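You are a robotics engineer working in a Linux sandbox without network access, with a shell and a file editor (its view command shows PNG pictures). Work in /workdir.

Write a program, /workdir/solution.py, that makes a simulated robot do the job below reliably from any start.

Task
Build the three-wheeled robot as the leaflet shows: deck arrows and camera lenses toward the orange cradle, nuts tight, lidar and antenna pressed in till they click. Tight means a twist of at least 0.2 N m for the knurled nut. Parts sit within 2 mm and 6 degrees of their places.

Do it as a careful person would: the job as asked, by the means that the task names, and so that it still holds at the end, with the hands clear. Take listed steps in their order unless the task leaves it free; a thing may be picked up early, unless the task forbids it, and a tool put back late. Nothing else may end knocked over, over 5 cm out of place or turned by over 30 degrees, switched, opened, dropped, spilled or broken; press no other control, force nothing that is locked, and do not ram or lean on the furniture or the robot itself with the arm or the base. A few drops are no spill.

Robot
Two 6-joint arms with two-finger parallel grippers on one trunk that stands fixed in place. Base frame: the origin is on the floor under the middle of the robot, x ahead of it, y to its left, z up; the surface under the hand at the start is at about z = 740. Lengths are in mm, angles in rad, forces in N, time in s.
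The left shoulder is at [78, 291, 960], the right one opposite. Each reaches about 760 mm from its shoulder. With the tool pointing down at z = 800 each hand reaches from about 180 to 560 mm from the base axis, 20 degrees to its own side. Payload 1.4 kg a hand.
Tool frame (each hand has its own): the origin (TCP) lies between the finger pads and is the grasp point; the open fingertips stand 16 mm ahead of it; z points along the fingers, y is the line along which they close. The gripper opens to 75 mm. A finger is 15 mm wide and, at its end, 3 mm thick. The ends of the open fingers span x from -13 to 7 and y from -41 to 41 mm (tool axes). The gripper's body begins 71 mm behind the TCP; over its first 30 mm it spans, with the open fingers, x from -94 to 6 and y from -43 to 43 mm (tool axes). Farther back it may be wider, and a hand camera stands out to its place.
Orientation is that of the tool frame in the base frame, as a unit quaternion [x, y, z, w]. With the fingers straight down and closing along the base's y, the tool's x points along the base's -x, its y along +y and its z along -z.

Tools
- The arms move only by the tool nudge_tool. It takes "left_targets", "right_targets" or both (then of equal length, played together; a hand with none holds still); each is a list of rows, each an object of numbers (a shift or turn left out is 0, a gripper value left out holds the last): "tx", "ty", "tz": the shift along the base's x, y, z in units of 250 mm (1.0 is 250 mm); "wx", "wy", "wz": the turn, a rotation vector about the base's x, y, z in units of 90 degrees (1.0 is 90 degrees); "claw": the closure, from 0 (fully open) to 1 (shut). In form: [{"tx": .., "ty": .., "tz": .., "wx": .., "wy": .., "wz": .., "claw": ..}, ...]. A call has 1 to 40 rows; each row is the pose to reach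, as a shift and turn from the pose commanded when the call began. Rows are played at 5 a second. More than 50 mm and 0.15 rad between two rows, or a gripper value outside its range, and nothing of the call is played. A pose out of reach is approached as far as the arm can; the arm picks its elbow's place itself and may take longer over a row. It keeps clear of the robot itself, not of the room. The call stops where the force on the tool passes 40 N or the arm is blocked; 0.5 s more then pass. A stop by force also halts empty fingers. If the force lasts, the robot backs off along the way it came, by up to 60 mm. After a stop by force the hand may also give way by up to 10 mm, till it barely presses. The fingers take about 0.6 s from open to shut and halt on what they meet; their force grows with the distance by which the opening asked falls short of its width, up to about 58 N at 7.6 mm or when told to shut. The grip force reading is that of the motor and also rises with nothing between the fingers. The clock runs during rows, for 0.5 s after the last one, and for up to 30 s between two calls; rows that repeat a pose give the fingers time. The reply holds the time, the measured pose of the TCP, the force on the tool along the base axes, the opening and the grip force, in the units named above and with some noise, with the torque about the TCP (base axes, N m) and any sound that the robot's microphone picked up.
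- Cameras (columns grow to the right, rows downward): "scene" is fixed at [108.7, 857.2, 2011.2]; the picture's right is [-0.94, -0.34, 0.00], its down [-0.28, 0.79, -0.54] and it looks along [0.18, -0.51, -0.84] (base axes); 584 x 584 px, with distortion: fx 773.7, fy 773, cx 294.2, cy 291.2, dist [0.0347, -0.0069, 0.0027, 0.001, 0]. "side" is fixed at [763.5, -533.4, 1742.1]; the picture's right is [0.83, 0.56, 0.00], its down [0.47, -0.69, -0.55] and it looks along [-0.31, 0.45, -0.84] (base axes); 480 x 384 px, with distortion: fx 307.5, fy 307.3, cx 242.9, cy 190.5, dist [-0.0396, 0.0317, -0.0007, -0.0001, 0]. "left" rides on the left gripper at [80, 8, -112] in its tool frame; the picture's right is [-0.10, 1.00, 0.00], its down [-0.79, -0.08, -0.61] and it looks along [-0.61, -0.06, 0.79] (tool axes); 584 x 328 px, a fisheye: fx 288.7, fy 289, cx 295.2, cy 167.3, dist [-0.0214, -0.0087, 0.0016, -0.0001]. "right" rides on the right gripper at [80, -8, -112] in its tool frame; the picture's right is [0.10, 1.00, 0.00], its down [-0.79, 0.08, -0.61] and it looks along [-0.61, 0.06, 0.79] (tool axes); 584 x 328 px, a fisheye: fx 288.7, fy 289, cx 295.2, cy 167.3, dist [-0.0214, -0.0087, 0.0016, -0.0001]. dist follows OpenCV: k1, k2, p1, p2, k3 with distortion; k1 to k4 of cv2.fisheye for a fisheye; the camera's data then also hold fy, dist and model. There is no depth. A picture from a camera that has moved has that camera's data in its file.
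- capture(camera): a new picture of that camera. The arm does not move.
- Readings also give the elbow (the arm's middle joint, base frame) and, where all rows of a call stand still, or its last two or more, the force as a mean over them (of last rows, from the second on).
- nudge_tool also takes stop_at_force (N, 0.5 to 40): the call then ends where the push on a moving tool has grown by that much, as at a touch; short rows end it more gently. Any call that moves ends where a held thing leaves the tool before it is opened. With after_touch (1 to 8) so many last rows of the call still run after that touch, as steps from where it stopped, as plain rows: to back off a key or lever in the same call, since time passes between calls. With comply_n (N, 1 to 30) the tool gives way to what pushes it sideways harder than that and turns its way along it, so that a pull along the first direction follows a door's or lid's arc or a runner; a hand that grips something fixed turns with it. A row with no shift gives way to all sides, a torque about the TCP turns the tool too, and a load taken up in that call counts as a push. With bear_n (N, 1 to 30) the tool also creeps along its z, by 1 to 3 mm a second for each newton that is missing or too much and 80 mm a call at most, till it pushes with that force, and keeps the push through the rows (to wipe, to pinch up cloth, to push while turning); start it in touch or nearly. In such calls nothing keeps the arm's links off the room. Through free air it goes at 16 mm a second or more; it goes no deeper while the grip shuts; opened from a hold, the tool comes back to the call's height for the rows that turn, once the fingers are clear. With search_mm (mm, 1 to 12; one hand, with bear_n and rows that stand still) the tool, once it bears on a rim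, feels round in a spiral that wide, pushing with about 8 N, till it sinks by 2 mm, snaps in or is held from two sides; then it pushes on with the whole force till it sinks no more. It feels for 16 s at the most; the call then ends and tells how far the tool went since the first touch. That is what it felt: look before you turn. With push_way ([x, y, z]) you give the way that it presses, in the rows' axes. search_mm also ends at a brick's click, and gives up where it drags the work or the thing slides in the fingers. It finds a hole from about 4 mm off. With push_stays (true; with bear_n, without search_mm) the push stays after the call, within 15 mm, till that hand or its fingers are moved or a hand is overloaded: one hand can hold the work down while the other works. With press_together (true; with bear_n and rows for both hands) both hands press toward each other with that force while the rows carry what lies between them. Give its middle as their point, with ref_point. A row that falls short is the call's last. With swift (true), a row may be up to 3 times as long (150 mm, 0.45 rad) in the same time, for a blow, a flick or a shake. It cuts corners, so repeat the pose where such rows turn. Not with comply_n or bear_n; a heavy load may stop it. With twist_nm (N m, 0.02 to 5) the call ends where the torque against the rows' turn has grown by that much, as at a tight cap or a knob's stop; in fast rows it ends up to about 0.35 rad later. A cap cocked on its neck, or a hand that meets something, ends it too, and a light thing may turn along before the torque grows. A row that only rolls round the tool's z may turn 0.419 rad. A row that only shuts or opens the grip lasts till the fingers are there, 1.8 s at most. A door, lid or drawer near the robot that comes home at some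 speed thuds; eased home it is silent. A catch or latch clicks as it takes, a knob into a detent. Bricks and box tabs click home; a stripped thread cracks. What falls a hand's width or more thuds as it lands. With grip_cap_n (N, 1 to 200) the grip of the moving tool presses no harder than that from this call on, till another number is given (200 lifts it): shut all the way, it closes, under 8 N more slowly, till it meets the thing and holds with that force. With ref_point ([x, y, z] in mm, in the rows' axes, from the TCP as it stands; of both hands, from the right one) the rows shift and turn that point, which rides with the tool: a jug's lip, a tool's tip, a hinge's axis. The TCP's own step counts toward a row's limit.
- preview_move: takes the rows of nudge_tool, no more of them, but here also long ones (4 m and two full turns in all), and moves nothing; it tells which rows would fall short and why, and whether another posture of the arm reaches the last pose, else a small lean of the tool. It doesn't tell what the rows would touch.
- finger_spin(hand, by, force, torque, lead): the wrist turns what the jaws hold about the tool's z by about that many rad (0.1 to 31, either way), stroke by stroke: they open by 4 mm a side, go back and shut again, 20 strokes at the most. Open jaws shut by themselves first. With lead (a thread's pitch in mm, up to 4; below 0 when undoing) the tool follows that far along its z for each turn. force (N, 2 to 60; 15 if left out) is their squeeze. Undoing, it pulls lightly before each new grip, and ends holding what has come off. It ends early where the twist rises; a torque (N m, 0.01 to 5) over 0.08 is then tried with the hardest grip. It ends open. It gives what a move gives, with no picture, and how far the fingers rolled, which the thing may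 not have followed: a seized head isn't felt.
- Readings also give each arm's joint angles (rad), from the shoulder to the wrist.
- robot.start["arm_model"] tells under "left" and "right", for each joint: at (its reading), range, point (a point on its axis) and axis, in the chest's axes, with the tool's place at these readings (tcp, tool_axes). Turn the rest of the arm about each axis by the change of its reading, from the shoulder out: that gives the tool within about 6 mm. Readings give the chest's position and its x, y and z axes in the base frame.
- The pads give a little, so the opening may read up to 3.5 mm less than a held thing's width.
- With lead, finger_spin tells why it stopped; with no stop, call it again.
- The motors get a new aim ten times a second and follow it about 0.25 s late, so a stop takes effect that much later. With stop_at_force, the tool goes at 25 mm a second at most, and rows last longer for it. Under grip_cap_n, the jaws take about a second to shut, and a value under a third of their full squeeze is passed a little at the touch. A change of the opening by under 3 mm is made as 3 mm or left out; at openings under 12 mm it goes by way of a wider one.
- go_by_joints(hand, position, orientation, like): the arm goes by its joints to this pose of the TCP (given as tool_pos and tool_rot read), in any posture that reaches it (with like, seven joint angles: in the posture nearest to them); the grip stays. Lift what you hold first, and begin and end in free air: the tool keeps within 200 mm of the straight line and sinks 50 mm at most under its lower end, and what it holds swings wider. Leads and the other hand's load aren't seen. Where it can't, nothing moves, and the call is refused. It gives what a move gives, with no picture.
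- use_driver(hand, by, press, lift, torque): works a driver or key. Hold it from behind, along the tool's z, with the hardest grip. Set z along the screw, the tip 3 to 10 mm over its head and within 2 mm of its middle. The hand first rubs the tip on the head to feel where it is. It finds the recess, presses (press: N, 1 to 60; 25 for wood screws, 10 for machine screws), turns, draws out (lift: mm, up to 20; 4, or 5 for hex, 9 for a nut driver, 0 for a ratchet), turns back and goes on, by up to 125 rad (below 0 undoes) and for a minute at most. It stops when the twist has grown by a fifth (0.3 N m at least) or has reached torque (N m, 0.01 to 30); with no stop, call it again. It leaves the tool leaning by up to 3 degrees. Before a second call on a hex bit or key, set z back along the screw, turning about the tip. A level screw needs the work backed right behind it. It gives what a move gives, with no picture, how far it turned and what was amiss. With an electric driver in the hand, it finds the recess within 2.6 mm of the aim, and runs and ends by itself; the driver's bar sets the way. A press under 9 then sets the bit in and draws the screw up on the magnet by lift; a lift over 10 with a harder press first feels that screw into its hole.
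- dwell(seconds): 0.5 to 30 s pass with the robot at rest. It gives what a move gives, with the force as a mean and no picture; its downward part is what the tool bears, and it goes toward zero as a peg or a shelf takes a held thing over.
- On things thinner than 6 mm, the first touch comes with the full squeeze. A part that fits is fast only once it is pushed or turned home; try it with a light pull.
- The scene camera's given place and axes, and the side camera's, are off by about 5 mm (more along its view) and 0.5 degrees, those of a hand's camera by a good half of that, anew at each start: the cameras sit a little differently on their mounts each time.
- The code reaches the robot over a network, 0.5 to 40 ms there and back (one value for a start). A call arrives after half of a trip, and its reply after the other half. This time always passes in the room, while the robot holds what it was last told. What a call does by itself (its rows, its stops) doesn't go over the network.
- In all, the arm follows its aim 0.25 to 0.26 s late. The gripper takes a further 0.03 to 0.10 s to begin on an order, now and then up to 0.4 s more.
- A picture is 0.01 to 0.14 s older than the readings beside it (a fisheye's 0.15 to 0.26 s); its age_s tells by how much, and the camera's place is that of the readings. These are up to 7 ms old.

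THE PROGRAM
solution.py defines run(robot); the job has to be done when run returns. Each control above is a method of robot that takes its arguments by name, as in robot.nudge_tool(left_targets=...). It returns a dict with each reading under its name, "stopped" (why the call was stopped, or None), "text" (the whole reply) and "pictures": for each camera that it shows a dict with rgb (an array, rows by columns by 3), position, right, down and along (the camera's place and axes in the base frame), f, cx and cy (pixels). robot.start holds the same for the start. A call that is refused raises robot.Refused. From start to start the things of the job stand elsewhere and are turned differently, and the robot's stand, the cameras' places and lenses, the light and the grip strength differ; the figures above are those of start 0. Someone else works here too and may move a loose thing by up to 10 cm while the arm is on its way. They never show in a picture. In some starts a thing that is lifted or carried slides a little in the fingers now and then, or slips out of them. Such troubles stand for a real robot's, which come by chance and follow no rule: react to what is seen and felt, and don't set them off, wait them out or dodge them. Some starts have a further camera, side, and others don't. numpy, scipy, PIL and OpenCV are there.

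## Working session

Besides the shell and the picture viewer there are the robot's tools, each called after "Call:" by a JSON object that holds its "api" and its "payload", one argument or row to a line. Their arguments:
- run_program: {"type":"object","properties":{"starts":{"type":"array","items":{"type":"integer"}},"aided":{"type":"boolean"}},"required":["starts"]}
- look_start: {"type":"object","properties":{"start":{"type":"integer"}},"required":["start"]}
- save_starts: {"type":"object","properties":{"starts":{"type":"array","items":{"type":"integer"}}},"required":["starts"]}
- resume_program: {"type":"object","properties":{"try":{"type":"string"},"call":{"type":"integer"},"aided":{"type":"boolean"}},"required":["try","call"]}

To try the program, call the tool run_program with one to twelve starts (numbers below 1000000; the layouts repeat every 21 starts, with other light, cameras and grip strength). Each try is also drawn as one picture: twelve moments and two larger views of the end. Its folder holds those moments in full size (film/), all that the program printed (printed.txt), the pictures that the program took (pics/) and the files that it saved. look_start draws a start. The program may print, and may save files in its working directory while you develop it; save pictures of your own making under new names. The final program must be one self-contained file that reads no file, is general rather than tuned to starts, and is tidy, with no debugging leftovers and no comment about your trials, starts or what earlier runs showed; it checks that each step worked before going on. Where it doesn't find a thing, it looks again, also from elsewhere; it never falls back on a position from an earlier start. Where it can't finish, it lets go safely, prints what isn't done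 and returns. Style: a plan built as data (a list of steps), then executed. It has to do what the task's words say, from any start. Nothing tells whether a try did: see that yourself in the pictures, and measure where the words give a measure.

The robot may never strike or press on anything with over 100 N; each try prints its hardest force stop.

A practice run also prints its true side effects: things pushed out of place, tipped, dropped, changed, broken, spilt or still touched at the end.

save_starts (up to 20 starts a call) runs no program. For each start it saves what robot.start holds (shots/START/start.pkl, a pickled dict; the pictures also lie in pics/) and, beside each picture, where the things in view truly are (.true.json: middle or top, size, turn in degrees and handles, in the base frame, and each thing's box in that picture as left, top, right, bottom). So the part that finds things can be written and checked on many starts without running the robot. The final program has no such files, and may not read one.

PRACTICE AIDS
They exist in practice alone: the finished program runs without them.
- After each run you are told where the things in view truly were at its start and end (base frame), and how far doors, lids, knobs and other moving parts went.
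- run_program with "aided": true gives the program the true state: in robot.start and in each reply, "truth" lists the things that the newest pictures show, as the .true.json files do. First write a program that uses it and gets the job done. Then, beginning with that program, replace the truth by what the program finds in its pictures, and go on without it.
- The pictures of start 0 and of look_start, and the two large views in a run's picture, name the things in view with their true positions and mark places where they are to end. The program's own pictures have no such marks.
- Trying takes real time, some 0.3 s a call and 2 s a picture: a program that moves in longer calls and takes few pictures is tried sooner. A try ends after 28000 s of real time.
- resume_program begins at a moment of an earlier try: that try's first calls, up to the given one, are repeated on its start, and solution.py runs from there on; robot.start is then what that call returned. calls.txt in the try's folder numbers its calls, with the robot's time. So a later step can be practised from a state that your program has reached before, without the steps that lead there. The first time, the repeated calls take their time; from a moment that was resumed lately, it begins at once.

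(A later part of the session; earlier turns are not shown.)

```bash
cd /workdir && cat src/d_vision.py
```

```text
# ---------------------------------------------------------------- pictures

class Picture:
    """One picture with its lens, and with what the arms hid from it."""

    def __init__(self, camera, data):
        self.camera, self.rgb = camera, np.asarray(data["rgb"])
        self.focal = np.array([data["f"], data.get("fy", data["f"])])
        self.centre = np.array([data["cx"], data["cy"]])
        self.fisheye = data.get("model") == "fisheye"
        self.dist = np.asarray(data.get("dist", np.zeros(5)), float)
        u, _, v = np.linalg.svd(np.array([data["right"], data["down"], data["along"]], float).T)
        self.read_pose = pose(u @ v, data["position"])
        self.size = np.array(self.rgb.shape[1::-1])
        self.tones = self.posture = None
        self.fingers, self.hands, self.links = [], [], np.zeros((0, 4))

    def balance(self, bench_colour):
        smooth = cv2.GaussianBlur(self.rgb.astype(np.float32), (0, 0), 0.6)
        self.tones = (smooth / bench_colour @ TO_TONES).astype(np.float32)

    def pixels(self, points):
        """Pixels of points that are given in the camera's frame."""
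        k = self.dist
        if self.fisheye:
            off = np.hypot(points[..., 0], points[..., 1]) + 1e-9
            angle = np.minimum(np.arctan2(off, points[..., 2]), 1.4)
            flat = points[..., :2] * (angle * np.polyval([*k[3::-1], 1], angle ** 2) / off)[..., None]
        else:
            x, y = (np.clip(points[..., i] / np.maximum(points[..., 2], 1e-3), -1.3, 1.3) for i in (0, 1))
            r2 = x * x + y * y
            gain = np.polyval([k[4], k[1], k[0], 1], r2)
            flat = np.stack([x * gain + 2 * k[2] * x * y + k[3] * (r2 + 2 * x * x),
                             y * gain + k[2] * (r2 + 2 * y * y) + 2 * k[3] * x * y], -1)
        return flat * self.focal + self.centre

    def rays(self, pixels):
        matrix = np.array([[self.focal[0], 0, self.centre[0]], [0, self.focal[1], self.centre[1]], [0, 0, 1]])
        undo = cv2.fisheye.undistortPoints if self.fisheye else cv2.undistortPoints
        flat = undo(np.ascontiguousarray(pixels, float).reshape(-1, 1, 2), matrix, self.dist)[:, 0]
        return unit(np.c_[flat, np.ones(len(flat))])

    def shows(self, pixels, border=3, vignette=True):
        inside = ((pixels > border) & (pixels < self.size - 1 - border)).all(-1)
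        if self.fisheye and vignette:
            inside &= norm((pixels - self.centre) / self.focal, axis=-1) < 0.98
        return inside


def sample(image, pixels):
    """The image's values at a two-dimensional array of pixels."""
    pixels = np.asarray(pixels, np.float32)
    return cv2.remap(image, pixels[..., 0], pixels[..., 1], cv2.INTER_LINEAR, borderMode=cv2.BORDER_REPLICATE)


def explained(seen, expected, material):
    """Like likeness, but a face may also lie in shadow, or something unknown may cover it."""
    dimmed = expected - np.array([0.45, 0, 0], np.float32)
    shadow = np.where(np.isin(material, (MATERIAL["bench"], MATERIAL["fixture"])), MATERIAL["shadow"], material)
    anything = 2.6 - 8 * (abs(seen[..., 1]) + abs(seen[..., 2])).clip(0, 0.3)
    return np.maximum(np.maximum(likeness(seen, expected, material), likeness(seen, dimmed, shadow) - 1), anything)


# ---------------------------------------------------------------- what is known, and how well

# How far the joints truly are from their readings, as mean and spread in degrees: a fixed zero, sag for
# each N m of load, play against the last motion, and a rest that follows no rule.
JOINT_ERRORS = {
    "zero": ((0, 0, 0, 0, 0, 0), (0.6, 0.6, 0.7, 2.6, 2.2, 2.6)),
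    "sag": ((0, 0.03, 0, 0.7, 1.0, 0), (0, 0.04, 0.08, 0.3, 0.6, 0)),
    "play": ((-0.15, -0.04, -0.03, -0.25, -0.1, -0.25), (0.07, 0.07, 0.07, 0.2, 0.1, 0.15)),
    "rest": ((0, 0, 0, 0, 0, 0), (0.08, 0.08, 0.1, 0.25, 0.15, 0.15)),
}
EDGE_COUNT, EDGE_NOISE = 30, 0.45


class Belief:
    """A Kalman filter over named blocks of six numbers, each a pose or a plain vector."""

    def __init__(self):
        self.values, self.slots, self.cov = {}, {}, np.zeros((0, 0))

    def copy(self):
        twin = Belief()
        twin.values, twin.slots, twin.cov = dict(self.values), dict(self.slots), self.cov.copy()
        return twin

    def span(self, name):
        return slice(6 * self.slots[name], 6 * self.slots[name] + 6)

    def put(self, name, value, cov, follows=None):
        """(Re)defines a block whose error is noise of this covariance plus a linear map of other blocks' errors."""
        if name not in self.slots:
            self.slots[name] = min(set(range(len(self.slots) + 1)) - set(self.slots.values()))
            self.cov = np.pad(self.cov, (0, max(0, 6 * self.slots[name] + 6 - len(self.cov))))
        mapping = self.matrix(follows or {})
        cross, span = mapping @ self.cov, self.span(name)
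        self.cov[span], self.cov[:, span] = cross, cross.T
        self.cov[span, span] = cross @ mapping.T + cov
        self.values[name] = value

    def loosen(self, name, cov):
        self.cov[self.span(name), self.span(name)] += cov

    def drop(self, name):
        self.slots.pop(name, None)
        self.values.pop(name, None)

    def matrix(self, parts):
        out = np.zeros((6, len(self.cov)))
        for name, part in parts.items():
            out[:, self.span(name)] += part
        return out

    def observe(self, matrix, surprise, noise):
        """Takes in a measurement of a linear map of the error."""
        cross = self.cov @ matrix.T
        gain = cross @ np.linalg.inv(matrix @ cross + noise)
        self.values = self.stepped(self.values, gain @ surprise)
        self.cov -= gain @ cross.T

    def stepped(self, values, step):
        return {name: twisted(value, step[self.span(name)]) if value.ndim == 2 else value + step[self.span(name)]
                for name, value in values.items()}


@dataclass(eq=False)
class Body:
    """A rigid thing. Its pose is a block of the belief, in the base frame or in that of the hand that holds it."""
    kind: str
    shape: Shape
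    hand: str = None
    seated: bool = False


@dataclass
class Posture:
    """An arm as it was read, and the factors by which the blocks of its error model turn its joints."""
    hand: str
    joints: np.ndarray
    tool: np.ndarray
    factors: dict


@dataclass
class Edges:
    """Points on a body's visible edges, with the edges found across each of them in a picture."""
    index: np.ndarray
    pixels: np.ndarray
    normals: np.ndarray
    slopes: np.ndarray
    steps: np.ndarray
    filters: np.ndarray
    trust: np.ndarray
    offsets: np.ndarray = None
    scores: np.ndarray = None


class Sight:
    """Keeps the belief about arms, cameras and bodies, and corrects it from pictures."""

    def __init__(self):
        self.belief, self.bodies, self.postures, self.openings = Belief(), [], {}, {}
        self.bench_colours, self.station = {}, shift(470, 0, BENCH)
        self.random = np.random.default_rng(1)
        self.fingers = {}
        for hand in HANDS:
            for block, (mean, sigma) in JOINT_ERRORS.items():
                self.belief.put((hand, block), radians(mean), np.diag(radians(sigma) ** 2))
            self.belief.put((hand, "base"), pose(at=arm_base(hand)) @ turn("y", radians(-0.85)), spread(8, 8, 3, 0.4, 0.5, 0.1))
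            self.belief.put((hand, "mount"), np.eye(4), spread(1.8, 1.8, 3.5, 0.25, 0.25, 0.25))
            self.fingers[hand] = [Body(kind, SHAPES[kind], hand) for kind in ("finger+", "finger-", "palm")]
        self.add("trunk", np.eye(4), np.zeros((6, 6)))

    # ---- arms and cameras

    def read(self, hand, joints, opening):
        """Takes in an arm's readings. The part of its error that follows no rule fades as its joints move."""
        old = self.postures.get(hand)
        play = np.zeros(6)
        if old:
            travel = joints - old.joints
            travel *= abs(travel) > 0.0015
            play = np.clip(old.factors[hand, "play"] + travel / 0.004, -1, 1)
            keep = np.exp(-abs(travel) / 0.25 - norm(travel) / 1.0 - 0.05 * (travel != 0))
            block = hand, "rest"
            self.belief.put(block, self.belief.values[block] * keep,
                            np.diag(radians(JOINT_ERRORS["rest"][1]) ** 2 * (1 - keep ** 2)), {block: np.diag(keep)})
        self.postures[hand] = Posture(hand, joints, tool_at(hand, joints), self.factors(hand, joints, play))
        self.openings[hand] = opening
        for body, side in zip(self.fingers[hand], (0.5, -0.5, 0)):
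            self.belief.put(body, shift(y=side * opening), spread(0.1, 0.3, 0.1, 0.02, 0.02, 0.02))

    @staticmethod
    def factors(hand, joints, play):
        return {(hand, "zero"): np.ones(6), (hand, "sag"): gravity_load(hand, joints),
                (hand, "play"): play, (hand, "rest"): np.ones(6)}

    def joint_error(self, factors):
        return sum(self.belief.values[block] * factor for block, factor in factors.items())

    def take(self, camera, data):
        picture = Picture(camera, data)
        if camera in HANDS:
            now = self.postures[camera]
            rest = camera, "rest"
            self.belief.put(picture, self.belief.values[rest], np.diag(radians([0.02] * 6) ** 2), {rest: np.eye(6)})
            factors = {picture if block == rest else block: factor for block, factor in now.factors.items()}
            picture.posture = Posture(camera, now.joints, picture.read_pose, factors)
            picture.fingers = [(body.shape, inverse(picture.read_pose) @ now.tool @ self.belief.values[body])
                               for body in self.fingers[camera]]
        elif camera not in self.belief.values:
            self.belief.put(camera, np.eye(4), spread(5, 5, 8, 0.5, 0.5, 0.5))
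        others = [hand for hand in HANDS if hand != camera]
        picture.hands = [(body.shape, self.where(body)) for hand in others for body in self.fingers[hand]]
        picture.links = np.vstack([link_balls(hand, self.joints(hand)) for hand in others])
        picture.balance(self.bench_colour(picture))
        return picture

    def bench_colour(self, picture):
        pixels = np.stack(np.meshgrid(*(np.arange(6, n, 12) for n in picture.size)), -1).reshape(-1, 2)
        pixels = pixels[picture.shows(pixels)]
        _, material, _ = self.cast(picture, picture.rays(pixels))
        colours = picture.rgb[pixels[:, 1], pixels[:, 0]][material == MATERIAL["bench"]].astype(float)
        if len(colours) > 40:
            level = colours.sum(1)
            middling = (level >= np.percentile(level, 35)) & (level <= np.percentile(level, 70))
            self.bench_colours[picture.camera] = np.median(colours[middling], axis=0) + 1
        return self.bench_colours.get(picture.camera, np.full(3, 125.0))

    def true_frame(self, posture, local=np.eye(4)):
        """Where a frame that rides on the tool truly is, and how that depends on the blocks."""
        joints = posture.joints + self.joint_error(posture.factors)
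        frame = tool_at(posture.hand, joints) @ inverse(tool_at(posture.hand, posture.joints)) @ posture.tool
        stand, base = self.stand(posture.hand), (posture.hand, "base")
        slopes = twist_axes(stand) @ jacobian(posture.hand, joints, (frame @ local)[:3, 3])
        parts = {block: slopes * factor for block, factor in posture.factors.items()}
        return stand @ frame, {**parts, base: twist_at((stand @ frame @ local - self.belief.values[base])[:3, 3])}

    def stand(self, hand):
        """Takes poses from where the arm should stand to where it does."""
        return self.belief.values[hand, "base"] @ pose(at=-arm_base(hand))

    def joints(self, hand):
        """The arm's true joint angles."""
        return self.postures[hand].joints + self.joint_error(self.postures[hand].factors)

    def linked(self, thing):
        """Pose of a body or of a picture's camera in the base frame, and its slopes by the blocks."""
        if isinstance(thing, Picture):
            block = (thing.camera, "mount") if thing.posture else thing.camera
            local = self.belief.values[block]
            parent, parts = self.true_frame(thing.posture, local) if thing.posture else (thing.read_pose, {})
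        else:
            block, local = thing, self.belief.values[thing]
            parent, parts = self.true_frame(self.postures[thing.hand], local) if thing.hand else (np.eye(4), {})
        return parent @ local, {**parts, block: twist_axes(parent)}

    def where(self, thing):
        return self.linked(thing)[0]

    def tool(self, hand):
        return self.true_frame(self.postures[hand])[0]

    def relation(self, body, other):
        """Matrix from the belief's error to the body's twist against another thing, about the body's origin."""
        (frame, parts), (other_frame, other_parts) = self.linked(body), self.linked(other)
        offset = frame[:3, 3] - other_frame[:3, 3]
        return self.belief.matrix(parts) - twist_at(offset) @ self.belief.matrix(other_parts)

    # ---- bodies

    def add(self, kind, frame, cov, follows=None):
        body = Body(kind, SHAPES[kind])
        self.bodies.append(body)
        self.belief.put(body, frame, cov, follows)
        return body

    def forget(self, thing):
        self.belief.drop(thing)
        if thing in self.bodies:
            self.bodies.remove(thing)

    def on_bench(self, points, margin=5):
        spot = carry(inverse(self.station), points)[..., :2]
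        return ((spot > BENCH_AREA[0] + margin) & (spot < BENCH_AREA[1] - margin)).all(-1)

    def cast(self, picture, rays, skip=None):
        """Depth, material and normal that each ray of the picture should meet."""
        camera = self.where(picture)
        origin, ways = camera[:3, 3], rays @ camera[:3, :3].T
        depth = np.where(ways[:, 2] < -0.01, (BENCH - origin[2]) / np.minimum(ways[:, 2], -0.01), 1e5)
        material = np.where(self.on_bench(origin + ways * depth[:, None]), MATERIAL["bench"], MATERIAL["unknown"])
        normal = np.tile(UP, (len(rays), 1))
        toward = picture.links[:, :3] - origin
        along = ways @ toward.T
        covered = (((toward ** 2).sum(1) - along ** 2 < (picture.links[:, 3] + 12) ** 2) & (along > 0)).any(1)
        depth[covered], material[covered] = 1, MATERIAL["unknown"]
        scene = [(body.shape, self.where(body)) for body in self.bodies if body is not skip] + picture.hands
        if picture.posture:
            unmounted = camera @ inverse(self.belief.values[picture.camera, "mount"])
            scene += [(shape, unmounted @ local) for shape, local in picture.fingers]
        for shape, frame in scene:
            toward = carry(frame, shape.middle) - origin
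            along = ways @ toward
            near = np.flatnonzero((toward @ toward - along ** 2 < shape.radius ** 2) & (along > -shape.radius))
            if len(near):
                far, stuff, facing = shape.hit(carry(inverse(frame), origin), ways[near] @ frame[:3, :3])
                closer = far < depth[near]
                near = near[closer]
                depth[near], material[near], normal[near] = far[closer], stuff[closer], facing[closer] @ frame[:3, :3].T
        return depth, material, normal

    def presence(self, picture, body):
        """How much better the picture's colours agree with the body than with its absence, and over how many pixels."""
        shape, frame, camera = body.shape, self.where(body), self.where(picture)
        relative = inverse(camera) @ frame
        points = carry(relative, shape.skin)
        rays, depth, pixels = unit(points), norm(points, axis=1), picture.pixels(points)
        facing = -(shape.skin_normals @ relative[:3, :3].T * rays).sum(1)
        seen = np.flatnonzero((facing > 0.1) & picture.shows(pixels))
        if len(seen):
            seen = seen[self.cast(picture, rays[seen])[0] > depth[seen] - 2]
        if not len(seen):
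            return 0.0, 0.0
        found = shades(sample(picture.tones, pixels[None, seen])[0])
        _, behind, normal = self.cast(picture, rays[seen], body)
        material = shape.skin_materials[seen]
        gain = (likeness(found, shades(lit(material, shape.skin_normals[seen] @ frame[2, :3])), material)
                - explained(found, shades(lit(behind, normal[:, 2])), behind))
        area = shape.skin_areas[seen] / len(shape.skin) * facing[seen] * (picture.focal[0] / depth[seen]) ** 2
        return np.clip(gain, -4, 6) @ area / area.sum(), area.sum()

    # ---- fitting a body to a picture

    def edges(self, picture, body, most=320):
        """The body's edges that the picture should show, with the step in tones that is expected across each."""
        shape, frame, camera = body.shape, self.where(body), self.where(picture)
        relative = inverse(camera) @ frame
        toward = shape.edge_points - inverse(relative)[:3, 3]
        front = [(faces * toward).sum(1) < 0 for faces in shape.edge_faces]
        index = np.flatnonzero(np.where(shape.edge_round, front[0] != front[1], front[0] | front[1]))
        points = carry(relative, shape.edge_points[index])
        pixels = picture.pixels(points)
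        ways = picture.pixels(points + 0.2 * shape.edge_ways[index] @ relative[:3, :3].T) - pixels
        seen = np.flatnonzero(picture.shows(pixels) & (norm(ways, axis=1) * norm(points, axis=1) > 0.05 * picture.focal[0]))
        cells = np.c_[pixels[seen] // 2.5, np.arctan2(ways[seen, 1], ways[seen, 0]) % np.pi // 0.8]
        seen = seen[np.unique(cells, axis=0, return_index=True)[1]]
        seen = self.random.permutation(seen)[:3 * most]
        if len(seen):
            seen = seen[self.cast(picture, unit(points[seen]))[0] > norm(points[seen], axis=1) - 0.7][:int(1.4 * most)]
        if len(seen) < 6:
            return None
        index, points, pixels = index[seen], points[seen], pixels[seen]
        normals = unit(ways[seen])[:, ::-1] * (1, -1)
        beside = pixels + np.array([-1.6, -0.3, 0.3, 1.6])[:, None, None] * normals
        depth, material, facing = (a.reshape(4, len(seen), *a.shape[1:]) for a in self.cast(picture, picture.rays(beside)))
        tones = lit(material, facing[..., 2])
        steps = tones[2] - tones[1]
        varies = np.hypot(*(MATERIAL_TABLE[material[1:3], 3] * tones[1:3, :, 0] + 0.05))
        filters = steps / np.c_[varies, [0.12] * len(seen), [0.12] * len(seen)] ** 2
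        trust = np.sqrt((filters * steps).sum(1))
        trust[(material == MATERIAL["rubber"]).any(0)] *= 0.3
        real = (material[1] != material[2]) | ((facing[1] * facing[2]).sum(1) < 0.8) | (abs(depth[1] - depth[2]) > 6)
        clutter = norm(tones[0] - tones[1], axis=1) + norm(tones[3] - tones[2], axis=1)
        usable = real & (clutter < 0.6 * norm(steps, axis=1) + 0.05)
        gripper = material == MATERIAL["gripper"]
        usable &= gripper[1] != gripper[2] if body.kind.startswith("finger") else ~gripper.any(0)
        gradient = np.stack([(picture.pixels(points + 0.1 * way) - pixels) * 10 for way in camera[:3, :3]], -1)
        gradient = (gradient * normals[..., None]).sum(1)
        slopes = np.c_[gradient, np.cross(carry(camera, points) - frame[:3, 3], gradient)]
        keep = np.flatnonzero(usable)[:most]
        if len(keep) < 6:
            return None
        return Edges(*(a[keep] for a in (index, pixels, normals, slopes, steps, filters, trust)))

    @staticmethod
    def search(picture, edges, reach):
        """Finds the likeliest few edges across each point."""
        offsets = np.arange(-reach - 1.5, reach + 1.6, 0.5)
        line = edges.pixels[:, None] + offsets[:, None] * edges.normals[:, None]
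        along = (edges.normals[:, ::-1] * (1, -1))[:, None]
        profile = sum(sample(picture.tones, line + k * along) for k in (-1, 0, 1)) / 3
        change = profile[:, 4:] - profile[:, :-4]
        sure = edges.trust > 0.9
        expected = np.maximum((edges.filters * edges.steps).sum(1), 1e-6)
        response = np.where(sure[:, None], (change * edges.filters[:, None]).sum(2) / (0.5 * expected[:, None]),
                            abs(change[..., 0]) / 0.2)
        before, middle, after = response[:, :-2], response[:, 1:-1], response[:, 2:]
        peak = (middle > before) & (middle >= after) & (middle > 0.12) & picture.shows(line[:, 3:-3], 1)
        exact = offsets[3:-3] + 0.25 * (after - before) / np.maximum(2 * middle - before - after, 1e-6)
        score = np.where(peak, np.tanh(1.6 * middle), 0)
        best = np.argsort(-score / (1 + (exact / (1.5 * reach)) ** 2), axis=1)[:, :3 if reach < 8 else 5]
        edges.offsets = np.clip(np.take_along_axis(exact, best, 1), -99, 99)
        edges.scores = np.take_along_axis(score, best, 1)

    def match(self, edges, cov, reach):
        """The twist that best lays the edges on those found: information, its gradient and the share matched."""
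        weight = np.clip(edges.trust / 2, 0.25, 1)
        weight *= min(1, EDGE_COUNT / weight.sum())
        root = np.linalg.cholesky(cov)
        slopes = edges.slopes @ root

        def agree(guesses, width):
            misses = edges.offsets - (guesses @ slopes.T)[..., None]
            fits = edges.scores / (1 + (misses / width) ** 2) ** 2
            best = fits.argmax(-1)[..., None]
            fits, misses = (np.take_along_axis(a, best, -1)[..., 0] for a in (fits, misses))
            return fits * weight, misses, 2 * fits @ weight - (guesses ** 2).sum(1) / 2

        guesses = np.zeros((1, 6))
        if reach > 6:
            tried = self.random.normal(size=(40 * int(reach), 6))
            guesses = np.vstack([guesses, tried[np.argsort(-agree(tried, max(2, reach / 6))[2])[:int(reach)]]])
        for width in np.r_[np.geomspace(max(2.5, reach / 5), 1.3, 8), 1.3, 1.3]:
            fits, misses, _ = agree(guesses, width)
            fits = fits / (EDGE_NOISE * width / 1.3) ** 2
            guesses = guesses + np.linalg.solve(np.einsum("gn,ni,nj->gij", fits, slopes, slopes, optimize=True) + np.eye(6),
                                                ((fits * misses) @ slopes - guesses)[..., None])[..., 0]
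        fits, misses, merit = agree(guesses, 1.3)
        best = merit.argmax()
        share = agree(guesses[best:best + 1], 2.0)[0].sum() / weight.sum()
        weighted = edges.slopes.T * fits[best] / EDGE_NOISE ** 2
        return weighted @ edges.slopes, weighted @ (misses[best] + slopes @ guesses[best]), share

    def fit(self, picture, body, least=0.45):
        """Corrects the belief by the body's edges in the picture, if at least that share of them is found.

        Tells whether it was; None where the picture shows too little of the body.
        """
        belief = self.belief
        prior, step, slack = belief.values, np.zeros(len(belief.cov)), np.inf
        for _ in range(5):
            edges = self.edges(picture, body)
            if edges is None:
                belief.values = prior
                return None
            relation = self.relation(body, picture)
            cross = belief.cov @ relation.T
            cov, done = relation @ cross + spread(0.02, 0.02, 0.02, 0.01, 0.01, 0.01), relation @ step
            unsure = np.sqrt(np.percentile(((edges.slopes @ cov) * edges.slopes).sum(1), 80))
            if min(slack, unsure) > 7:
                step, slack = cross @ np.linalg.solve(cov, Canvas(self, picture, body).align(self, body, cov)), 4
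                belief.values = belief.stepped(prior, step)
                continue
            slack = min(slack, unsure)
            reach = np.ceil(2.8 * slack + 2.5)
            self.search(picture, edges, reach)
            information, gradient, share = self.match(edges, cov * (slack / unsure) ** 2, reach)
            gain = cross @ np.linalg.inv(np.eye(6) + information @ cov)
            step, slack = gain @ (gradient + information @ done), 1.2
            belief.values = belief.stepped(prior, step)
            if np.percentile(abs(edges.slopes @ (relation @ step - done)), 90) < 1.2:
                break
        if not body.kind.startswith("finger"): note("   fit", picture.camera, body.kind, share, len(edges.index), self.presence(picture, body), "moved", relation @ step * np.repeat([1, 57.3], 3), "sd", np.sqrt(np.diag(cov)) * np.repeat([1, 57.3], 3))  #dbg
        if share < least:
            belief.values = prior
            return False
        belief.cov -= gain @ information @ cross.T
        belief.cov = (belief.cov + belief.cov.T) / 2
        return True
```

```bash
cd /workdir && cat src/e_search.py src/h_eyes.py
```

```text
# ---------------------------------------------------------------- finding bodies

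class Canvas:
    """A picture, with how well the bodies known so far explain each of its pixels."""

    def __init__(self, sight, picture, skip=None):
        self.picture, self.shades, self.skip = picture, shades(picture.tones), skip
        self.grid = np.stack(np.meshgrid(*(np.arange(0.5, n, 2) for n in picture.size)), -1)
        self.rays = picture.rays(self.grid)
        self.shown = picture.shows(self.grid)
        self.layers = np.dstack([self.shades, np.zeros(self.shades.shape[:2], np.float32)])
        self.depth = np.zeros(self.shown.shape, np.float32)
        self.bench = np.zeros(self.shown.shape, bool)
        self.paint(sight)

    def paint(self, sight, body=None):
        """Works out what to expect, all over or round one body."""
        self.camera = sight.where(self.picture)
        low, high = np.zeros(2, int), np.array(self.shown.shape[::-1])
        if body:
            pixels = self.picture.pixels(carry(inverse(self.camera) @ sight.where(body), body.shape.edge_points)) / 2
            low, high = np.maximum(low, pixels.min(0).astype(int) - 4), np.minimum(high, pixels.max(0).astype(int) + 5)
        if (high <= low).any():
            return
        part, full = np.s_[low[1]:high[1], low[0]:high[0]], np.s_[2 * low[1]:2 * high[1], 2 * low[0]:2 * high[0]]
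        rays = self.rays.reshape(*self.shown.shape, 3)[part]
        depth, material, normal = sight.cast(self.picture, rays.reshape(-1, 3), self.skip)
        depth, material = depth.reshape(rays.shape[:2]), material.reshape(rays.shape[:2])
        self.depth[part] = cv2.erode(depth.astype(np.float32), np.ones((3, 3))) * self.shown[part]
        self.bench[part] = ~np.isin(material, [MATERIAL[name] for name in ("unknown", "gripper", "paper")])
        seen = self.shades[full]
        expected = np.dstack([shades(lit(material, normal[:, 2].reshape(depth.shape))), material]).astype(np.float32)
        expected = np.pad(expected.repeat(2, 0).repeat(2, 1), ((2, 2), (2, 2), (0, 0)), "edge")
        beside = [expected[i:i + seen.shape[0], j:j + seen.shape[1]] for i, j in ((2, 2), (0, 0), (0, 4), (4, 0), (4, 4))]
        best = explained(seen, beside[0][..., :3], beside[0][..., 3].astype(int))
        for other in beside[1:]:
            differs = abs(other - beside[0]).max(2) > 0.1
            best[differs] = np.maximum(best[differs], explained(seen[differs], other[differs, :3], other[differs, 3].astype(int)))
        self.layers[full + (3,)] = best

    def clues(self, material):
        """Rays (in the base frame) of the pixels that look like this material and are not explained, with weights."""
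        layers = self.layers[:2 * self.shown.shape[0]:2, :2 * self.shown.shape[1]:2]
        best = np.max([likeness(layers[..., :3], shades(lit(material, np.array(upness))), material) for upness in (0.0, 1.0)], 0)
        gain = np.clip(best - layers[..., 3] - 1, 0, 3) * (self.bench & (self.depth > 60))
        index = np.flatnonzero(gain)
        return self.rays[index] @ self.camera[:3, :3].T, gain.ravel()[index] * self.depth.ravel()[index] / self.picture.focal[0]

    def gains(self, shape, frames, count):
        """For each pose of the shape, the gain in log likelihood over the pixels that it would cover, and their number."""
        relative = (inverse(self.camera) @ frames).astype(np.float32)
        out = np.zeros((2, len(frames)))
        middles = relative[:, :3, :3] @ shape.middle + relative[:, :3, 3]
        reach = 1.3 * shape.radius * self.picture.focal[0] / norm(middles, axis=1)
        near = np.flatnonzero(self.picture.shows(self.picture.pixels(middles), -reach[:, None], False))
        if len(near):
            turned = np.swapaxes(relative[near, :3, :3], 1, 2)
            points = shape.skin[:count].astype(np.float32) @ turned + relative[near, None, :3, 3]
            depth, pixels = norm(points, axis=2), self.picture.pixels(points)
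            facing = -(shape.skin_normals[:count].astype(np.float32) @ turned * points).sum(2) / depth
            free = cv2.remap(self.depth, *np.moveaxis(pixels / 2 - 0.25, 2, 0).astype(np.float32), cv2.INTER_NEAREST)
            area = np.maximum(facing, 0) * (free > depth - 12) * (self.picture.focal[0] / depth) ** 2
            area *= shape.skin_areas[:count] / count
            seen, material = sample(self.layers, pixels), shape.skin_materials[:count]
            expected = shades(lit(material, frames[near, 2, :3] @ shape.skin_normals[:count].T))
            gain = np.clip(likeness(seen[..., :3], expected, material) - seen[..., 3], -4, 6)
            out[:, near] = (gain * area).sum(1), area.sum(1)
        return out

    def align(self, sight, body, cov):
        """The twist, of those that this covariance allows, that best lays the body on its colours."""
        frame, root, random = sight.where(body), np.linalg.cholesky(cov), sight.random

        def merit(crowd):
            gain, area = self.gains(body.shape, twisted(frame, crowd @ root.T), 250)
            return gain - 0.02 * np.median(area) * (crowd ** 2).sum(1)

        crowd = random.normal(size=(500, 6)) * random.uniform(0.5, 1.6, (500, 1))
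        crowd = crowd[np.argsort(-merit(crowd))[:60]]
        for _ in range(24):
            a, b, c = (random.permutation(crowd) for _ in range(3))
            crowd = np.vstack([crowd, a + random.uniform(0.2, 0.9, (60, 1)) * (b - c)])
            crowd = crowd[np.argsort(-merit(crowd))[:60]]
        return root @ crowd[0]


class Search:
    """Looks for bodies in several pictures at once, by trying poses against the colours that are still unexplained."""

    def __init__(self, sight, pictures):
        self.sight, self.random = sight, sight.random
        self.canvases = [Canvas(sight, picture) for picture in pictures]

    def merit(self, kind, frames, count):
        """Gain of each pose, in which a tilt or a place above the bench counts a little against it, and gain per pixel."""
        gain, area = sum(canvas.gains(SHAPES[kind], frames, count) for canvas in self.canvases)
        lift = self.lift(kind, frames)
        tilt = np.arccos(np.clip(frames[:, 2, :3] @ KINDS[kind].stances[:, 2, :3].T, -1, 1)).min(1)
        doubt = 0.02 * np.minimum(lift, 4) + 0.002 * lift + 0.05 * (tilt / KINDS[kind].tilts) ** 2
        inside = self.sight.on_bench(frames[:, :3, 3], -30)
        return np.where(inside, gain - abs(gain) * doubt, -np.inf), gain / np.maximum(area, 1)

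    @staticmethod
    def lift(kind, frames):
        return (frames[:, 2, :3] @ SHAPES[kind].corners.T).min(1) + frames[:, 2, 3] - BENCH

    def guesses(self, kind, count, stances):
        """Poses that put a point of the body's telltale material on an unexplained pixel of that colour."""
        shape, material = SHAPES[kind], MATERIAL[KINDS[kind].telltale]
        clues = [canvas.clues(material) for canvas in self.canvases]
        weights = np.concatenate([weight for _, weight in clues]).astype(float)
        if not len(weights):
            return np.zeros((0, 4, 4))
        pick = self.random.choice(len(weights), count, p=weights / weights.sum())
        ways = np.vstack([way for way, _ in clues])[pick]
        origins = np.repeat([canvas.camera[:3, 3] for canvas in self.canvases], [len(way) for way, _ in clues], 0)[pick]
        frames = turn("z", KINDS[kind].swing * self.random.uniform(-1, 1, count)) @ self.random.choice(stances, count)
        raised = self.random.exponential(8 if len(stances) < 4 else 30, count) * (self.random.random(count) < 0.3)
        frames[:, 2, 3] = KINDS[kind].raised * raised - self.lift(kind, frames)
        choices = self.random.choice(np.flatnonzero(shape.skin_materials == material), (count, 4))
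        facing = np.einsum("nij,nkj,ni->nk", frames[:, :3, :3], shape.skin_normals[choices], ways)
        points = np.einsum("nij,nj->ni", frames[:, :3, :3], shape.skin[choices[np.arange(count), facing.argmin(1)]])
        run = (frames[:, 2, 3] + points[:, 2] - origins[:, 2]) / np.minimum(ways[:, 2], -0.05)
        frames[:, :2, 3] = (origins + ways * run[:, None] - points)[:, :2]
        return frames

    def shaken(self, kind, frames, size, count):
        """So many poses near each of these, the first being the pose itself."""
        shape, known = SHAPES[kind], KINDS[kind]
        sigma = np.array([shape.radius, shape.radius, 25 * known.raised, 5 * known.tilts, 5 * known.tilts, 1.5]) * size
        twists = self.random.normal(size=(len(frames), count, 6)) * sigma * (self.random.random((len(frames), count, 6)) < 0.6)
        twists[:, 0] = 0
        twists, frames = twists.reshape(-1, 6), frames.repeat(count, 0)
        out = self.turned(kind, frames, spin(twists[:, 3:]))
        out[:, :3, 3] += twists[:, :3]
        lift = self.lift(kind, out)
        out[:, 2, 3] -= np.where((lift < 0) | (self.random.random(len(out)) < 0.2) & twists.any(1), lift, 0)
        return out

    @staticmethod
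    def turned(kind, frames, rotations):
        middle = SHAPES[kind].middle
        turned = rotations @ frames[..., :3, :3]
        return pose(turned, frames[..., :3, 3] + (frames[..., :3, :3] - turned) @ middle)

    def refined(self, kind, frames, rounds):
        for keep, size, count in rounds:
            tried = self.shaken(kind, frames[:keep], size, 28)
            merit = self.merit(kind, tried, count)[0].reshape(-1, 28)
            frames = tried.reshape(-1, 28, 4, 4)[np.arange(len(merit)), merit.argmax(1)][np.argsort(-merit.max(1))]
        return frames

    def best(self, kind, tumbled=False):
        """The likeliest pose of one more body of this kind, with its gain in all and per pixel."""
        known = KINDS[kind]
        frames = self.guesses(kind, 1200, np.concatenate([known.stances, TUMBLES]) if tumbled else known.stances)
        if not len(frames):
            return None, 0, 0
        frames, chosen = frames[np.argsort(-self.merit(kind, frames, 48)[0])[:300]], []
        for frame in frames:
            if sum(norm(frame[:3, 3] - other[:3, 3]) < SHAPES[kind].radius for other in chosen) < 4:
                chosen.append(frame)
        frames = self.refined(kind, np.array(chosen), [(16, 0.25, 64), (12, 0.15, 96), (6, 0.1, 128), (3, 0.05, 200)])
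        around = self.turned(kind, frames[:1], turn("z", np.linspace(-1, 1, 90) * known.swing)[:, :3, :3])
        merit = self.merit(kind, around, 400)[0]
        peaks = np.where((merit >= np.roll(merit, 1)) & (merit >= np.roll(merit, -1)), merit, -np.inf)
        frames = np.concatenate([frames[:2], around[np.argsort(-peaks)[:3]]])
        frames = self.refined(kind, frames, [(5, 0.06, 300), (4, 0.04, 400), (2, 0.025, 400), (2, 0.015, 400)])
        return frames[0], *(value[0] for value in self.merit(kind, frames[:1], 600))

    def find(self, kind, tumbled=False):
        """Adds the likeliest body of this kind to the belief and fits it; None if there is no likely one."""
        frame, gain, per_pixel = self.best(kind, tumbled)
        if gain < 40 or per_pixel < 0.35:
            return None
        known, size = KINDS[kind], 2 + SHAPES[kind].radius / 40
        tilt = np.degrees(known.tilts)
        body = self.sight.add(kind, frame, spread(size, size, 0.1 + 3 * known.raised, tilt, tilt, 4))
        for canvas in sorted(self.canvases, key=lambda canvas: -canvas.gains(body.shape, frame[None], 100)[1, 0]):
            if self.sight.presence(canvas.picture, body)[0] > 0:
                self.sight.fit(canvas.picture, body)
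        for canvas in self.canvases:
            canvas.paint(self.sight, body)
        return body


# ---------------------------------------------------------------- looking

KIT = {"lower": 1, "upper": 1, "battery": 1, "computer": 1, "drive": 3, "lidar": 1, "antenna": 1,
       "long": 3, "nut": 3, "stereo": 1, "short": 3}
SWEEP = [(-120, 170), (-130, 440), (70, 470), (230, 420), (190, 150)]


class Eyes:
    """Takes the cameras where they are needed, and keeps the list of bodies true to what they show."""

    def __init__(self, rig):
        self.rig, self.sight, self.album, self.chassis = rig, rig.sight, [], None

    def parts(self, kind):
        return [body for body in self.sight.bodies if body.kind == kind]

    def shoot(self, camera):
        picture = self.rig.capture(camera)
        self.album.append(picture)
        while len(self.album) > 30:
            self.sight.forget(self.album.pop(0))
        if self.chassis:
            self.sight.fit(picture, self.chassis)
        return picture

    def look(self, arm, target, near, far, slope, **wishes):
        posture = Space(arm).viewpoint(np.array(target, float), near, far, slope, **wishes)
        travel(arm, posture)
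        return self.shoot(arm.hand)

    def nearest_arm(self, point):
        return min(self.rig.arms.values(), key=lambda arm: norm(arm_base(arm.hand) - point))

    def calibrate(self):
        """Finds the chassis and the leaflet, and learns from the chassis how the arms and cameras truly stand."""
        sight = self.sight
        for heading in (1.05, 1.25, 0.85, 1.1):
            pictures = []
            for arm in self.rig.arms.values():
                travel(arm, PARKED[arm.hand] + (SIDE[arm.hand] * heading, 0, 0, 0, 0, 0))
                pictures.append(self.shoot(arm.hand))
            for picture in pictures:
                for finger in sight.fingers[picture.camera][:2]:
                    sight.fit(picture, finger)
            frame, gain, _ = max((Search(sight, [picture]).best("chassis") for picture in pictures), key=lambda found: found[2])
            if gain > 0:
                before = sight.belief.copy()
                chassis = sight.add("chassis", shift(*frame[:3, 3]) @ STATION, spread(35, 35, 0.01, 0.01, 0.01, 8))
                if all(sight.fit(picture, chassis, 0.6) for picture in pictures):
                    self.chassis = chassis
                    break
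                sight.forget(chassis)
                sight.belief = before
        else:
            raise Trouble("the chassis is not to be seen")
        sight.station = sight.where(self.chassis) @ STATION
        for arm in self.rig.arms.values():
            for roll, slope in ((-70, 60), (0, 75), (70, 45)):
                picture = self.look(arm, carry(sight.where(self.chassis), (0, 0, 40)), 270, 340, slope, roll=radians(roll))
                for finger in sight.fingers[arm.hand][:2]:
                    sight.fit(picture, finger)
                note(arm.hand, sight.presence(picture, self.chassis), sight.where(self.chassis)[:3, 3], np.degrees(sight.belief.values[arm.hand, "zero"]))  #dbg
        sight.station = sight.where(self.chassis) @ STATION
        sight.add("racks", sight.station, spread(0.3, 0.3, 0.1, 0.01, 0.01, 0.05), {self.chassis: np.eye(6)})
        Search(sight, self.album).find("leaflet")

    def sweep(self):
        """Pictures of the whole bench."""
        pictures = []
        for arm in self.rig.arms.values():
            for x, y in SWEEP:
                target = carry(self.sight.station, (x, -SIDE[arm.hand] * y, 0)) + self.sight.random.normal(size=3) * (20, 20, 0)
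                pictures.append(self.look(arm, target, 300, 460, 60))
            travel(arm, PARKED[arm.hand])
        return pictures + [self.shoot(camera) for camera in self.rig.fixed_cameras]

    def survey(self):
        self.sweep()
        search = Search(self.sight, self.album)
        for kind, count in KIT.items():
            for _ in range(count - len(self.parts(kind))):
                body = search.find(kind)
                note(kind, body and self.sight.where(body)[:3, 3])  #dbg
```

```bash
cd /workdir && cat src/f_arm.py src/g_space.py
```

```text
# ---------------------------------------------------------------- moving the arms

OPEN = 75.0
STIFFNESS = np.array([80.0, 80, 80, 10, 10, 10])
DRAG = radians([0.28, 1.5, 0.83, 0.85, 0.8, 0.82])
SCATTER = radians([0.06, 0.15, 0.12, 0.15, 0.12, 0.12])
JOINT_SETS = [list(chosen) for count in range(1, 7) for chosen in itertools.combinations(range(6), count)]


class Trouble(Exception):
    """Something did not go as meant; the step may be tried again."""


class Arm:
    """Drives one arm by its joints. Friction makes each joint trail its aim, so the aim leads by what was learnt of that."""

    def __init__(self, rig, hand):
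        self.rig, self.sight, self.hand = rig, rig.sight, hand
        self.aim, self.bias, self.drag = self.reading, radians([0, -0.15, -0.12, 0, 0, 0]), DRAG.copy()

    @property
    def reading(self):
        return self.sight.postures[self.hand].joints

    @property
    def joints(self):
        return self.sight.joints(self.hand)

    @property
    def tool(self):
        return self.sight.tool(self.hand)

    @property
    def opening(self):
        return self.sight.openings[self.hand]

    @property
    def load(self):
        return next((body for body in self.sight.bodies if body.hand == self.hand), None)

    def joints_for(self, tools):
        return joints_for(self.hand, inverse(self.sight.stand(self.hand)) @ tools)

    def tool_at(self, joints):
        return self.sight.stand(self.hand) @ tool_at(self.hand, joints)

    def jacobian(self, point):
        stand = self.sight.stand(self.hand)
        return twist_axes(stand) @ jacobian(self.hand, self.joints, carry(inverse(stand), point))

    def strain(self, joints):
        """A cost for postures near the joints' limits or at full stretch; infinite beyond."""
        read = joints - self.sight.belief.values[self.hand, "zero"]
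        room = np.minimum(read - JOINT_LOW, JOINT_HIGH - read)
        room[..., 2] = np.minimum(room[..., 2], read[..., 2] - 0.42)
        cost = (np.maximum(0.3 - room, 0) ** 2).sum(-1) * 15
        return np.where((room > 0.07).all(-1), cost, np.inf)

    def balls(self, joints, opening=None, loaded=True):
        """The balls of hand, load and arm at these postures."""
        local = hand_balls(self.hand, self.opening if opening is None else opening)
        if loaded and self.load:
            skin = carry(self.sight.belief.values[self.load], self.load.shape.skin[:int(20 + 2 * self.load.shape.radius)])
            local = np.vstack([local, np.c_[skin, np.full(len(skin), 3)]])
        links = link_balls(self.hand, joints)
        links[..., :3] = carry(self.sight.stand(self.hand), links[..., :3])
        return np.concatenate([placed(self.tool_at(joints), local), links], -2)

    def send(self, aims, pace=47, opening=None, **options):
        """Plays these aims, with as many rows between them as the pace (mm a row) asks for."""
        rows, last = [], self.aim
        for aim in aims:
            tools = tool_at(self.hand, np.linspace(last, aim, 9))
            speed = 8 * norm([twist_between(a, b).reshape(2, 3) for a, b in zip(tools, tools[1:])], axis=2).max(0)
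            count = int(max(speed[0] / pace, speed[1] / min(0.14, pace / 150))) + 1
            rows += list(np.linspace(last, aim, count + 1)[1:])
            last = aim
        rows += [last] * (3 if pace > 20 else 1)
        for first in range(0, len(rows), 40):
            start, targets = tool_at(self.hand, self.aim), []
            for self.aim in rows[first:first + 40]:
                twist = twist_between(start, tool_at(self.hand, self.aim)) / np.repeat([250, np.pi / 2], 3)
                targets.append(dict(zip(("tx", "ty", "tz", "wx", "wy", "wz"), twist.tolist())))
                if opening is not None:
                    targets[-1]["claw"] = float(np.clip(1 - opening / OPEN, 0, 1))
            reply = self.rig.take_in(self.rig.robot.nudge_tool(**{self.hand + "_targets": targets}, **options))
            short = [key for key in reply if "out of reach" in key]
            if reply["stopped"] or short:
                self.aim = self.reading
                raise Trouble(f"the {self.hand} arm was stopped: {reply['stopped'] or short[0]}")

    def lead(self, path, push=np.zeros(6)):
        """Aims that take the true joints along the path, and the way that each joint goes last."""
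        play = self.sight.postures[self.hand].factors[self.hand, "play"]
        last, lag, ways, aims = self.joints, self.aim - self.reading, np.zeros(6), []
        for goal in path:
            moving = abs(goal - last) > 2e-4
            ways, play = (np.where(moving, np.sign(goal - last), old) for old in (ways, play))
            wanted = np.where(moving, self.bias + ways * self.drag + push, lag)
            if not aims and (abs(wanted - lag) > 0.5 * self.drag).any():
                aims.append(self.reading + 0.85 * wanted + 0.15 * lag)
            aims.append(goal - self.sight.joint_error(self.sight.factors(self.hand, goal, play)) + wanted)
            last, lag = goal, wanted
        return aims, ways

    def follow(self, path, pace=47, touching=False, **options):
        """Moves the true joints along the path; in free air this also teaches how much they trail."""
        aims, ways = self.lead(path)
        self.send(aims, pace, **options)
        if not touching:
            surprise = (self.aim - self.reading - self.bias - ways * self.drag) * abs(ways)
            self.bias += 0.5 * np.clip(surprise, -0.03, 0.03)
            self.drag = np.clip(self.drag + 0.15 * ways * surprise, 0.6 * DRAG, 1.6 * DRAG)

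    def line(self, goal, step=12):
        """Joint angles along the straight way to this pose of the tool."""
        start = self.tool
        twist = twist_between(start, goal)
        count = int(max(norm(twist[:3]) / step, norm(twist[3:]) / 0.1)) + 1
        path = self.joints_for(np.array([twisted(start, twist * (k + 1) / count) for k in range(count)]))
        if not np.isfinite(path).all():
            raise Trouble(f"the {self.hand} arm does not reach that far")
        return path

    def settle(self, goal, weights, tries=8):
        """Brings the tool so near the goal that the weighted twist is under 1, moving as few joints as will do."""
        for _ in range(tries):
            miss = weights @ twist_between(self.tool, goal)
            if norm(miss) < 1:
                return True
            slopes = weights @ self.jacobian(self.tool[:3, 3])
            choices = []
            for chosen in JOINT_SETS:
                step, part = np.zeros(6), slopes[:, chosen]
                step[chosen] = np.linalg.solve(part.T @ part + 30 * np.eye(len(chosen)), part.T @ miss)
                choices.append((norm(miss - slopes @ step) ** 2 + norm(part * SCATTER[chosen]) ** 2, step))
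            self.follow([self.joints + min(choices, key=lambda choice: choice[0])[1]], pace=10)
        return norm(weights @ twist_between(self.tool, goal)) < 1

    def relax(self):
        """Puts each aim in the middle of its joint's dead band, so that the hand stays put when it lets go."""
        self.send([self.reading + self.bias], pace=15)

    def grip(self, opening, **options):
        self.send([self.aim], opening=opening, **options)


class Rig:
    """The robot: its readings, its cameras and its two arms."""

    def __init__(self, robot):
        self.robot, self.sight, self.sounds, self.floor = robot, Sight(), [], BENCH + 140
        self.take_in(robot.start)
        self.arms = {hand: Arm(self, hand) for hand in HANDS}
        self.fixed_cameras = [camera for camera in ("scene", "side") if camera in robot.start["pictures"]]

    def take_in(self, reply):
        """Reads the joints, made finer by the tool's pose, which is rounded less."""
        for hand in HANDS:
            read, side = reply[hand + "_joint angles"], SIDE[hand]
            joints = np.array([side * read[0], read[1], read[3], read[4], side * (read[5] - np.pi / 2), side * read[6]])
            tool = pose(Rotation.from_quat(reply[hand + "_tool_rot"]).as_matrix(), reply[hand + "_tool_pos"])
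            weights = 1 / np.repeat([0.14, 0.001], 3)
            slopes = jacobian(hand, joints, tool[:3, 3]) * weights[:, None]
            miss = twist_between(tool_at(hand, joints), tool) * weights
            joints += np.linalg.solve(slopes.T @ slopes + np.eye(6) / 0.0004 ** 2, slopes.T @ miss)
            self.sight.read(hand, joints, reply[hand + "_gripper_width"])
        self.reply = reply
        return reply

    def capture(self, camera):
        return self.sight.take(camera, self.robot.capture(camera=camera)["pictures"][camera])

    def other(self, arm):
        return next(other for other in self.arms.values() if other is not arm)


# ---------------------------------------------------------------- room to move

FAR = 45.0
PARKED = {hand: np.array([-0.45 * SIDE[hand], -0.15, 1.75, 1.2, 0, 0]) for hand in HANDS}


class Space:
    """What one arm must keep clear of: the bench, the bodies that it does not hold, and further balls."""

    def __init__(self, arm, skip=(), balls=np.zeros((0, 4))):
        self.arm, self.balls, self.things = arm, balls, []
        for body in arm.sight.bodies:
            if body.hand != arm.hand and body not in skip:
                frame = arm.sight.where(body)
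                corners = carry(frame, body.shape.corners)
                self.things.append((body.shape, inverse(frame), corners.min(0) - FAR, corners.max(0) + FAR))

    @classmethod
    def beside(cls, arm, postures=None, skip=()):
        """The space that the other arm leaves, where it is and where it is going to be."""
        other = arm.rig.other(arm)
        balls = other.balls(np.array([other.joints, *([] if postures is None else postures)]), loaded=False)
        coarse = np.concatenate([balls[:, :-10:9] + (0, 0, 0, 12), balls[:, -11:] + (0, 0, 0, 8)], 1)
        return cls(arm, skip, coarse.reshape(-1, 4))

    def gaps(self, balls, floor=None):
        """How far each ball is from everything, up to FAR."""
        flat = balls.reshape(-1, 4).astype(np.float32)
        middles, radii = flat[:, :3], flat[:, 3]
        gaps = np.minimum(middles[:, 2] - radii - (floor or self.arm.rig.floor), FAR)
        lows, highs = (middles - radii[:, None]).T.copy(), (middles + radii[:, None]).T.copy()
        lowest, highest = lows.min(1), highs.max(1)

        def within(low, high):
            if (lowest > high).any() or (highest < low).any():
                return []
            return np.flatnonzero(((highs > low[:, None]) & (lows < high[:, None])).all(0))

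        for shape, back, low, high in self.things:
            near = within(low, high)
            if len(near):
                gaps[near] = np.minimum(gaps[near], shape.distance(carry(back, middles[near])) - radii[near])
        if len(self.balls):
            reach = self.balls[:, 3:] + FAR
            near = within((self.balls[:, :3] - reach).min(0), (self.balls[:, :3] + reach).max(0))
            if len(near):
                apart = (cdist(middles[near], self.balls[:, :3]) - self.balls[:, 3]).min(1)
                gaps[near] = np.minimum(gaps[near], apart - radii[near])
        return gaps.reshape(balls.shape[:-1])

    def clearance(self, postures, opening=None):
        return self.gaps(self.arm.balls(postures, opening)).min(-1)

    def route(self, goal, wanted=22):
        """Joint angles from here to the goal, straight or by way of higher postures."""
        arm, random = self.arm, self.arm.sight.random
        start = arm.joints
        ends = self.clearance(np.array([start, goal]))

        def raised(joints, height):
            higher = arm.joints_for(shift(z=height) @ arm.tool_at(joints))
            return higher if np.isfinite(arm.strain(higher)) else joints - (0, height / 450, 0, 0, 0, 0)

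        def drawn_in(joints, share):
            return joints + share * (np.r_[joints[0], PARKED[arm.hand][1:4], joints[4:]] - joints)

        ways = [[], *([raised(start, a), raised(goal, b)] for a, b in
                      ((50, 50), (100, 50), (50, 100), (100, 100), (160, 100), (100, 160), (160, 160), (220, 220)))]
        ways += [[raised(start, height), drawn_in(start, share), drawn_in(goal, share), raised(goal, height)]
                 for share in (0.6, 1) for height in (50, 120)]
        ways += [[raised(start, random.uniform(0, 120)), drawn_in((start + goal) / 2, random.random()) + random.normal(0, 0.3, 6),
                  raised(goal, random.uniform(0, 120))] for _ in range(25)]
        best, best_lack = None, np.inf
        for way in ways:
            if way and not np.isfinite(arm.strain(np.array(way))[1:-1]).all():
                continue
            corners = np.array([start, *way, goal])
            counts = (abs(np.diff(corners, axis=0)) @ (550, 550, 400, 250, 170, 110) / 25).astype(int) + 1
            path = np.vstack([np.linspace(a, b, n + 1)[1:] for a, b, n in zip(corners, corners[1:], counts)])
            places = arm.tool_at(np.vstack([start, path]))[:, :3, 3]
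            run = np.cumsum(norm(np.diff(places, axis=0), axis=1))
            needed = np.minimum(wanted, np.minimum(ends[0] + 0.25 * run, ends[1] + 0.25 * (run[-1] - run)) - 2)
            lack = (needed - self.clearance(path)).max()
            if lack < best_lack:
                best, best_lack = corners[1:], lack
            if lack <= 0:
                break
        if best_lack > 0.45 * wanted:
            raise Trouble(f"the {arm.hand} arm finds no way")
        return best

    def viewpoint(self, target, near, far, slope, unlike=(), roll=None, wanted=24):
        """A posture whose camera sees the target from about this slope, and from another side than these directions."""
        arm, count = self.arm, 4000
        low, high = np.array([(-25, -25, -45, -100, 19, -16), (25, 62, 45, 100, 29, 16)])
        heading, tilt, side, rolled, up, across = radians(arm.sight.random.uniform(low, high, (count, 6))).T
        heading += np.arctan2(*(target - arm_base(arm.hand))[1::-1])
        tools = turn("z", heading) @ turn("y", np.pi - tilt) @ turn("x", side) @ turn("z", rolled)
        ways = (tools @ turn("y", -up) @ turn("x", across))[:, :3, 2]
        distance = arm.sight.random.uniform(near, far, count)
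        tools[:, :3, 3] = target - ways * distance[:, None] - tools[:, :3, :3] @ (80, -8 * SIDE[arm.hand], -112)
        postures = arm.joints_for(tools)
        cost = (arm.strain(postures) + distance / 120 + 0.2 * norm(postures - arm.joints, axis=1)
                + ((np.arcsin(-ways[:, 2]) - radians(slope)) / 0.35) ** 2)
        cost += sum(3 * (ways @ other) ** 2 for other in unlike) + (0 if roll is None else 4 * (postures[:, 5] - roll) ** 2)
        order, best, least = np.argsort(cost)[:np.isfinite(cost).sum()], None, np.inf
        for first in range(0, min(len(order), 1200), 60):
            chunk = order[first:first + 60]
            if cost[chunk[0]] > least:
                break
            lines = target - ways[chunk, None] * np.linspace(45, distance[chunk], 14).T[..., None]
            hidden = self.gaps(np.concatenate([lines, np.full(lines.shape[:2] + (1,), 6)], -1), BENCH).min(1) < 0
            total = np.where(self.clearance(postures[chunk]) > wanted, cost[chunk] + 4 * hidden, np.inf)
            if total.min() < least:
                best, least = chunk[total.argmin()], total.min()
        if best is None:
            raise Trouble(f"the {arm.hand} hand finds no place to look from")
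        return postures[best]


def travel(arm, goal):
    """Takes the arm to this posture; the other one makes way if need be."""
    other = arm.rig.other(arm)
    if Space.beside(other, goal[None]).clearance(other.joints[None])[0] > 20:
        try:
            return arm.follow(Space.beside(arm).route(goal))
        except Trouble:
            pass
    other.follow(Space.beside(other).route(PARKED[other.hand]))
    return arm.follow(Space.beside(arm).route(goal))
```

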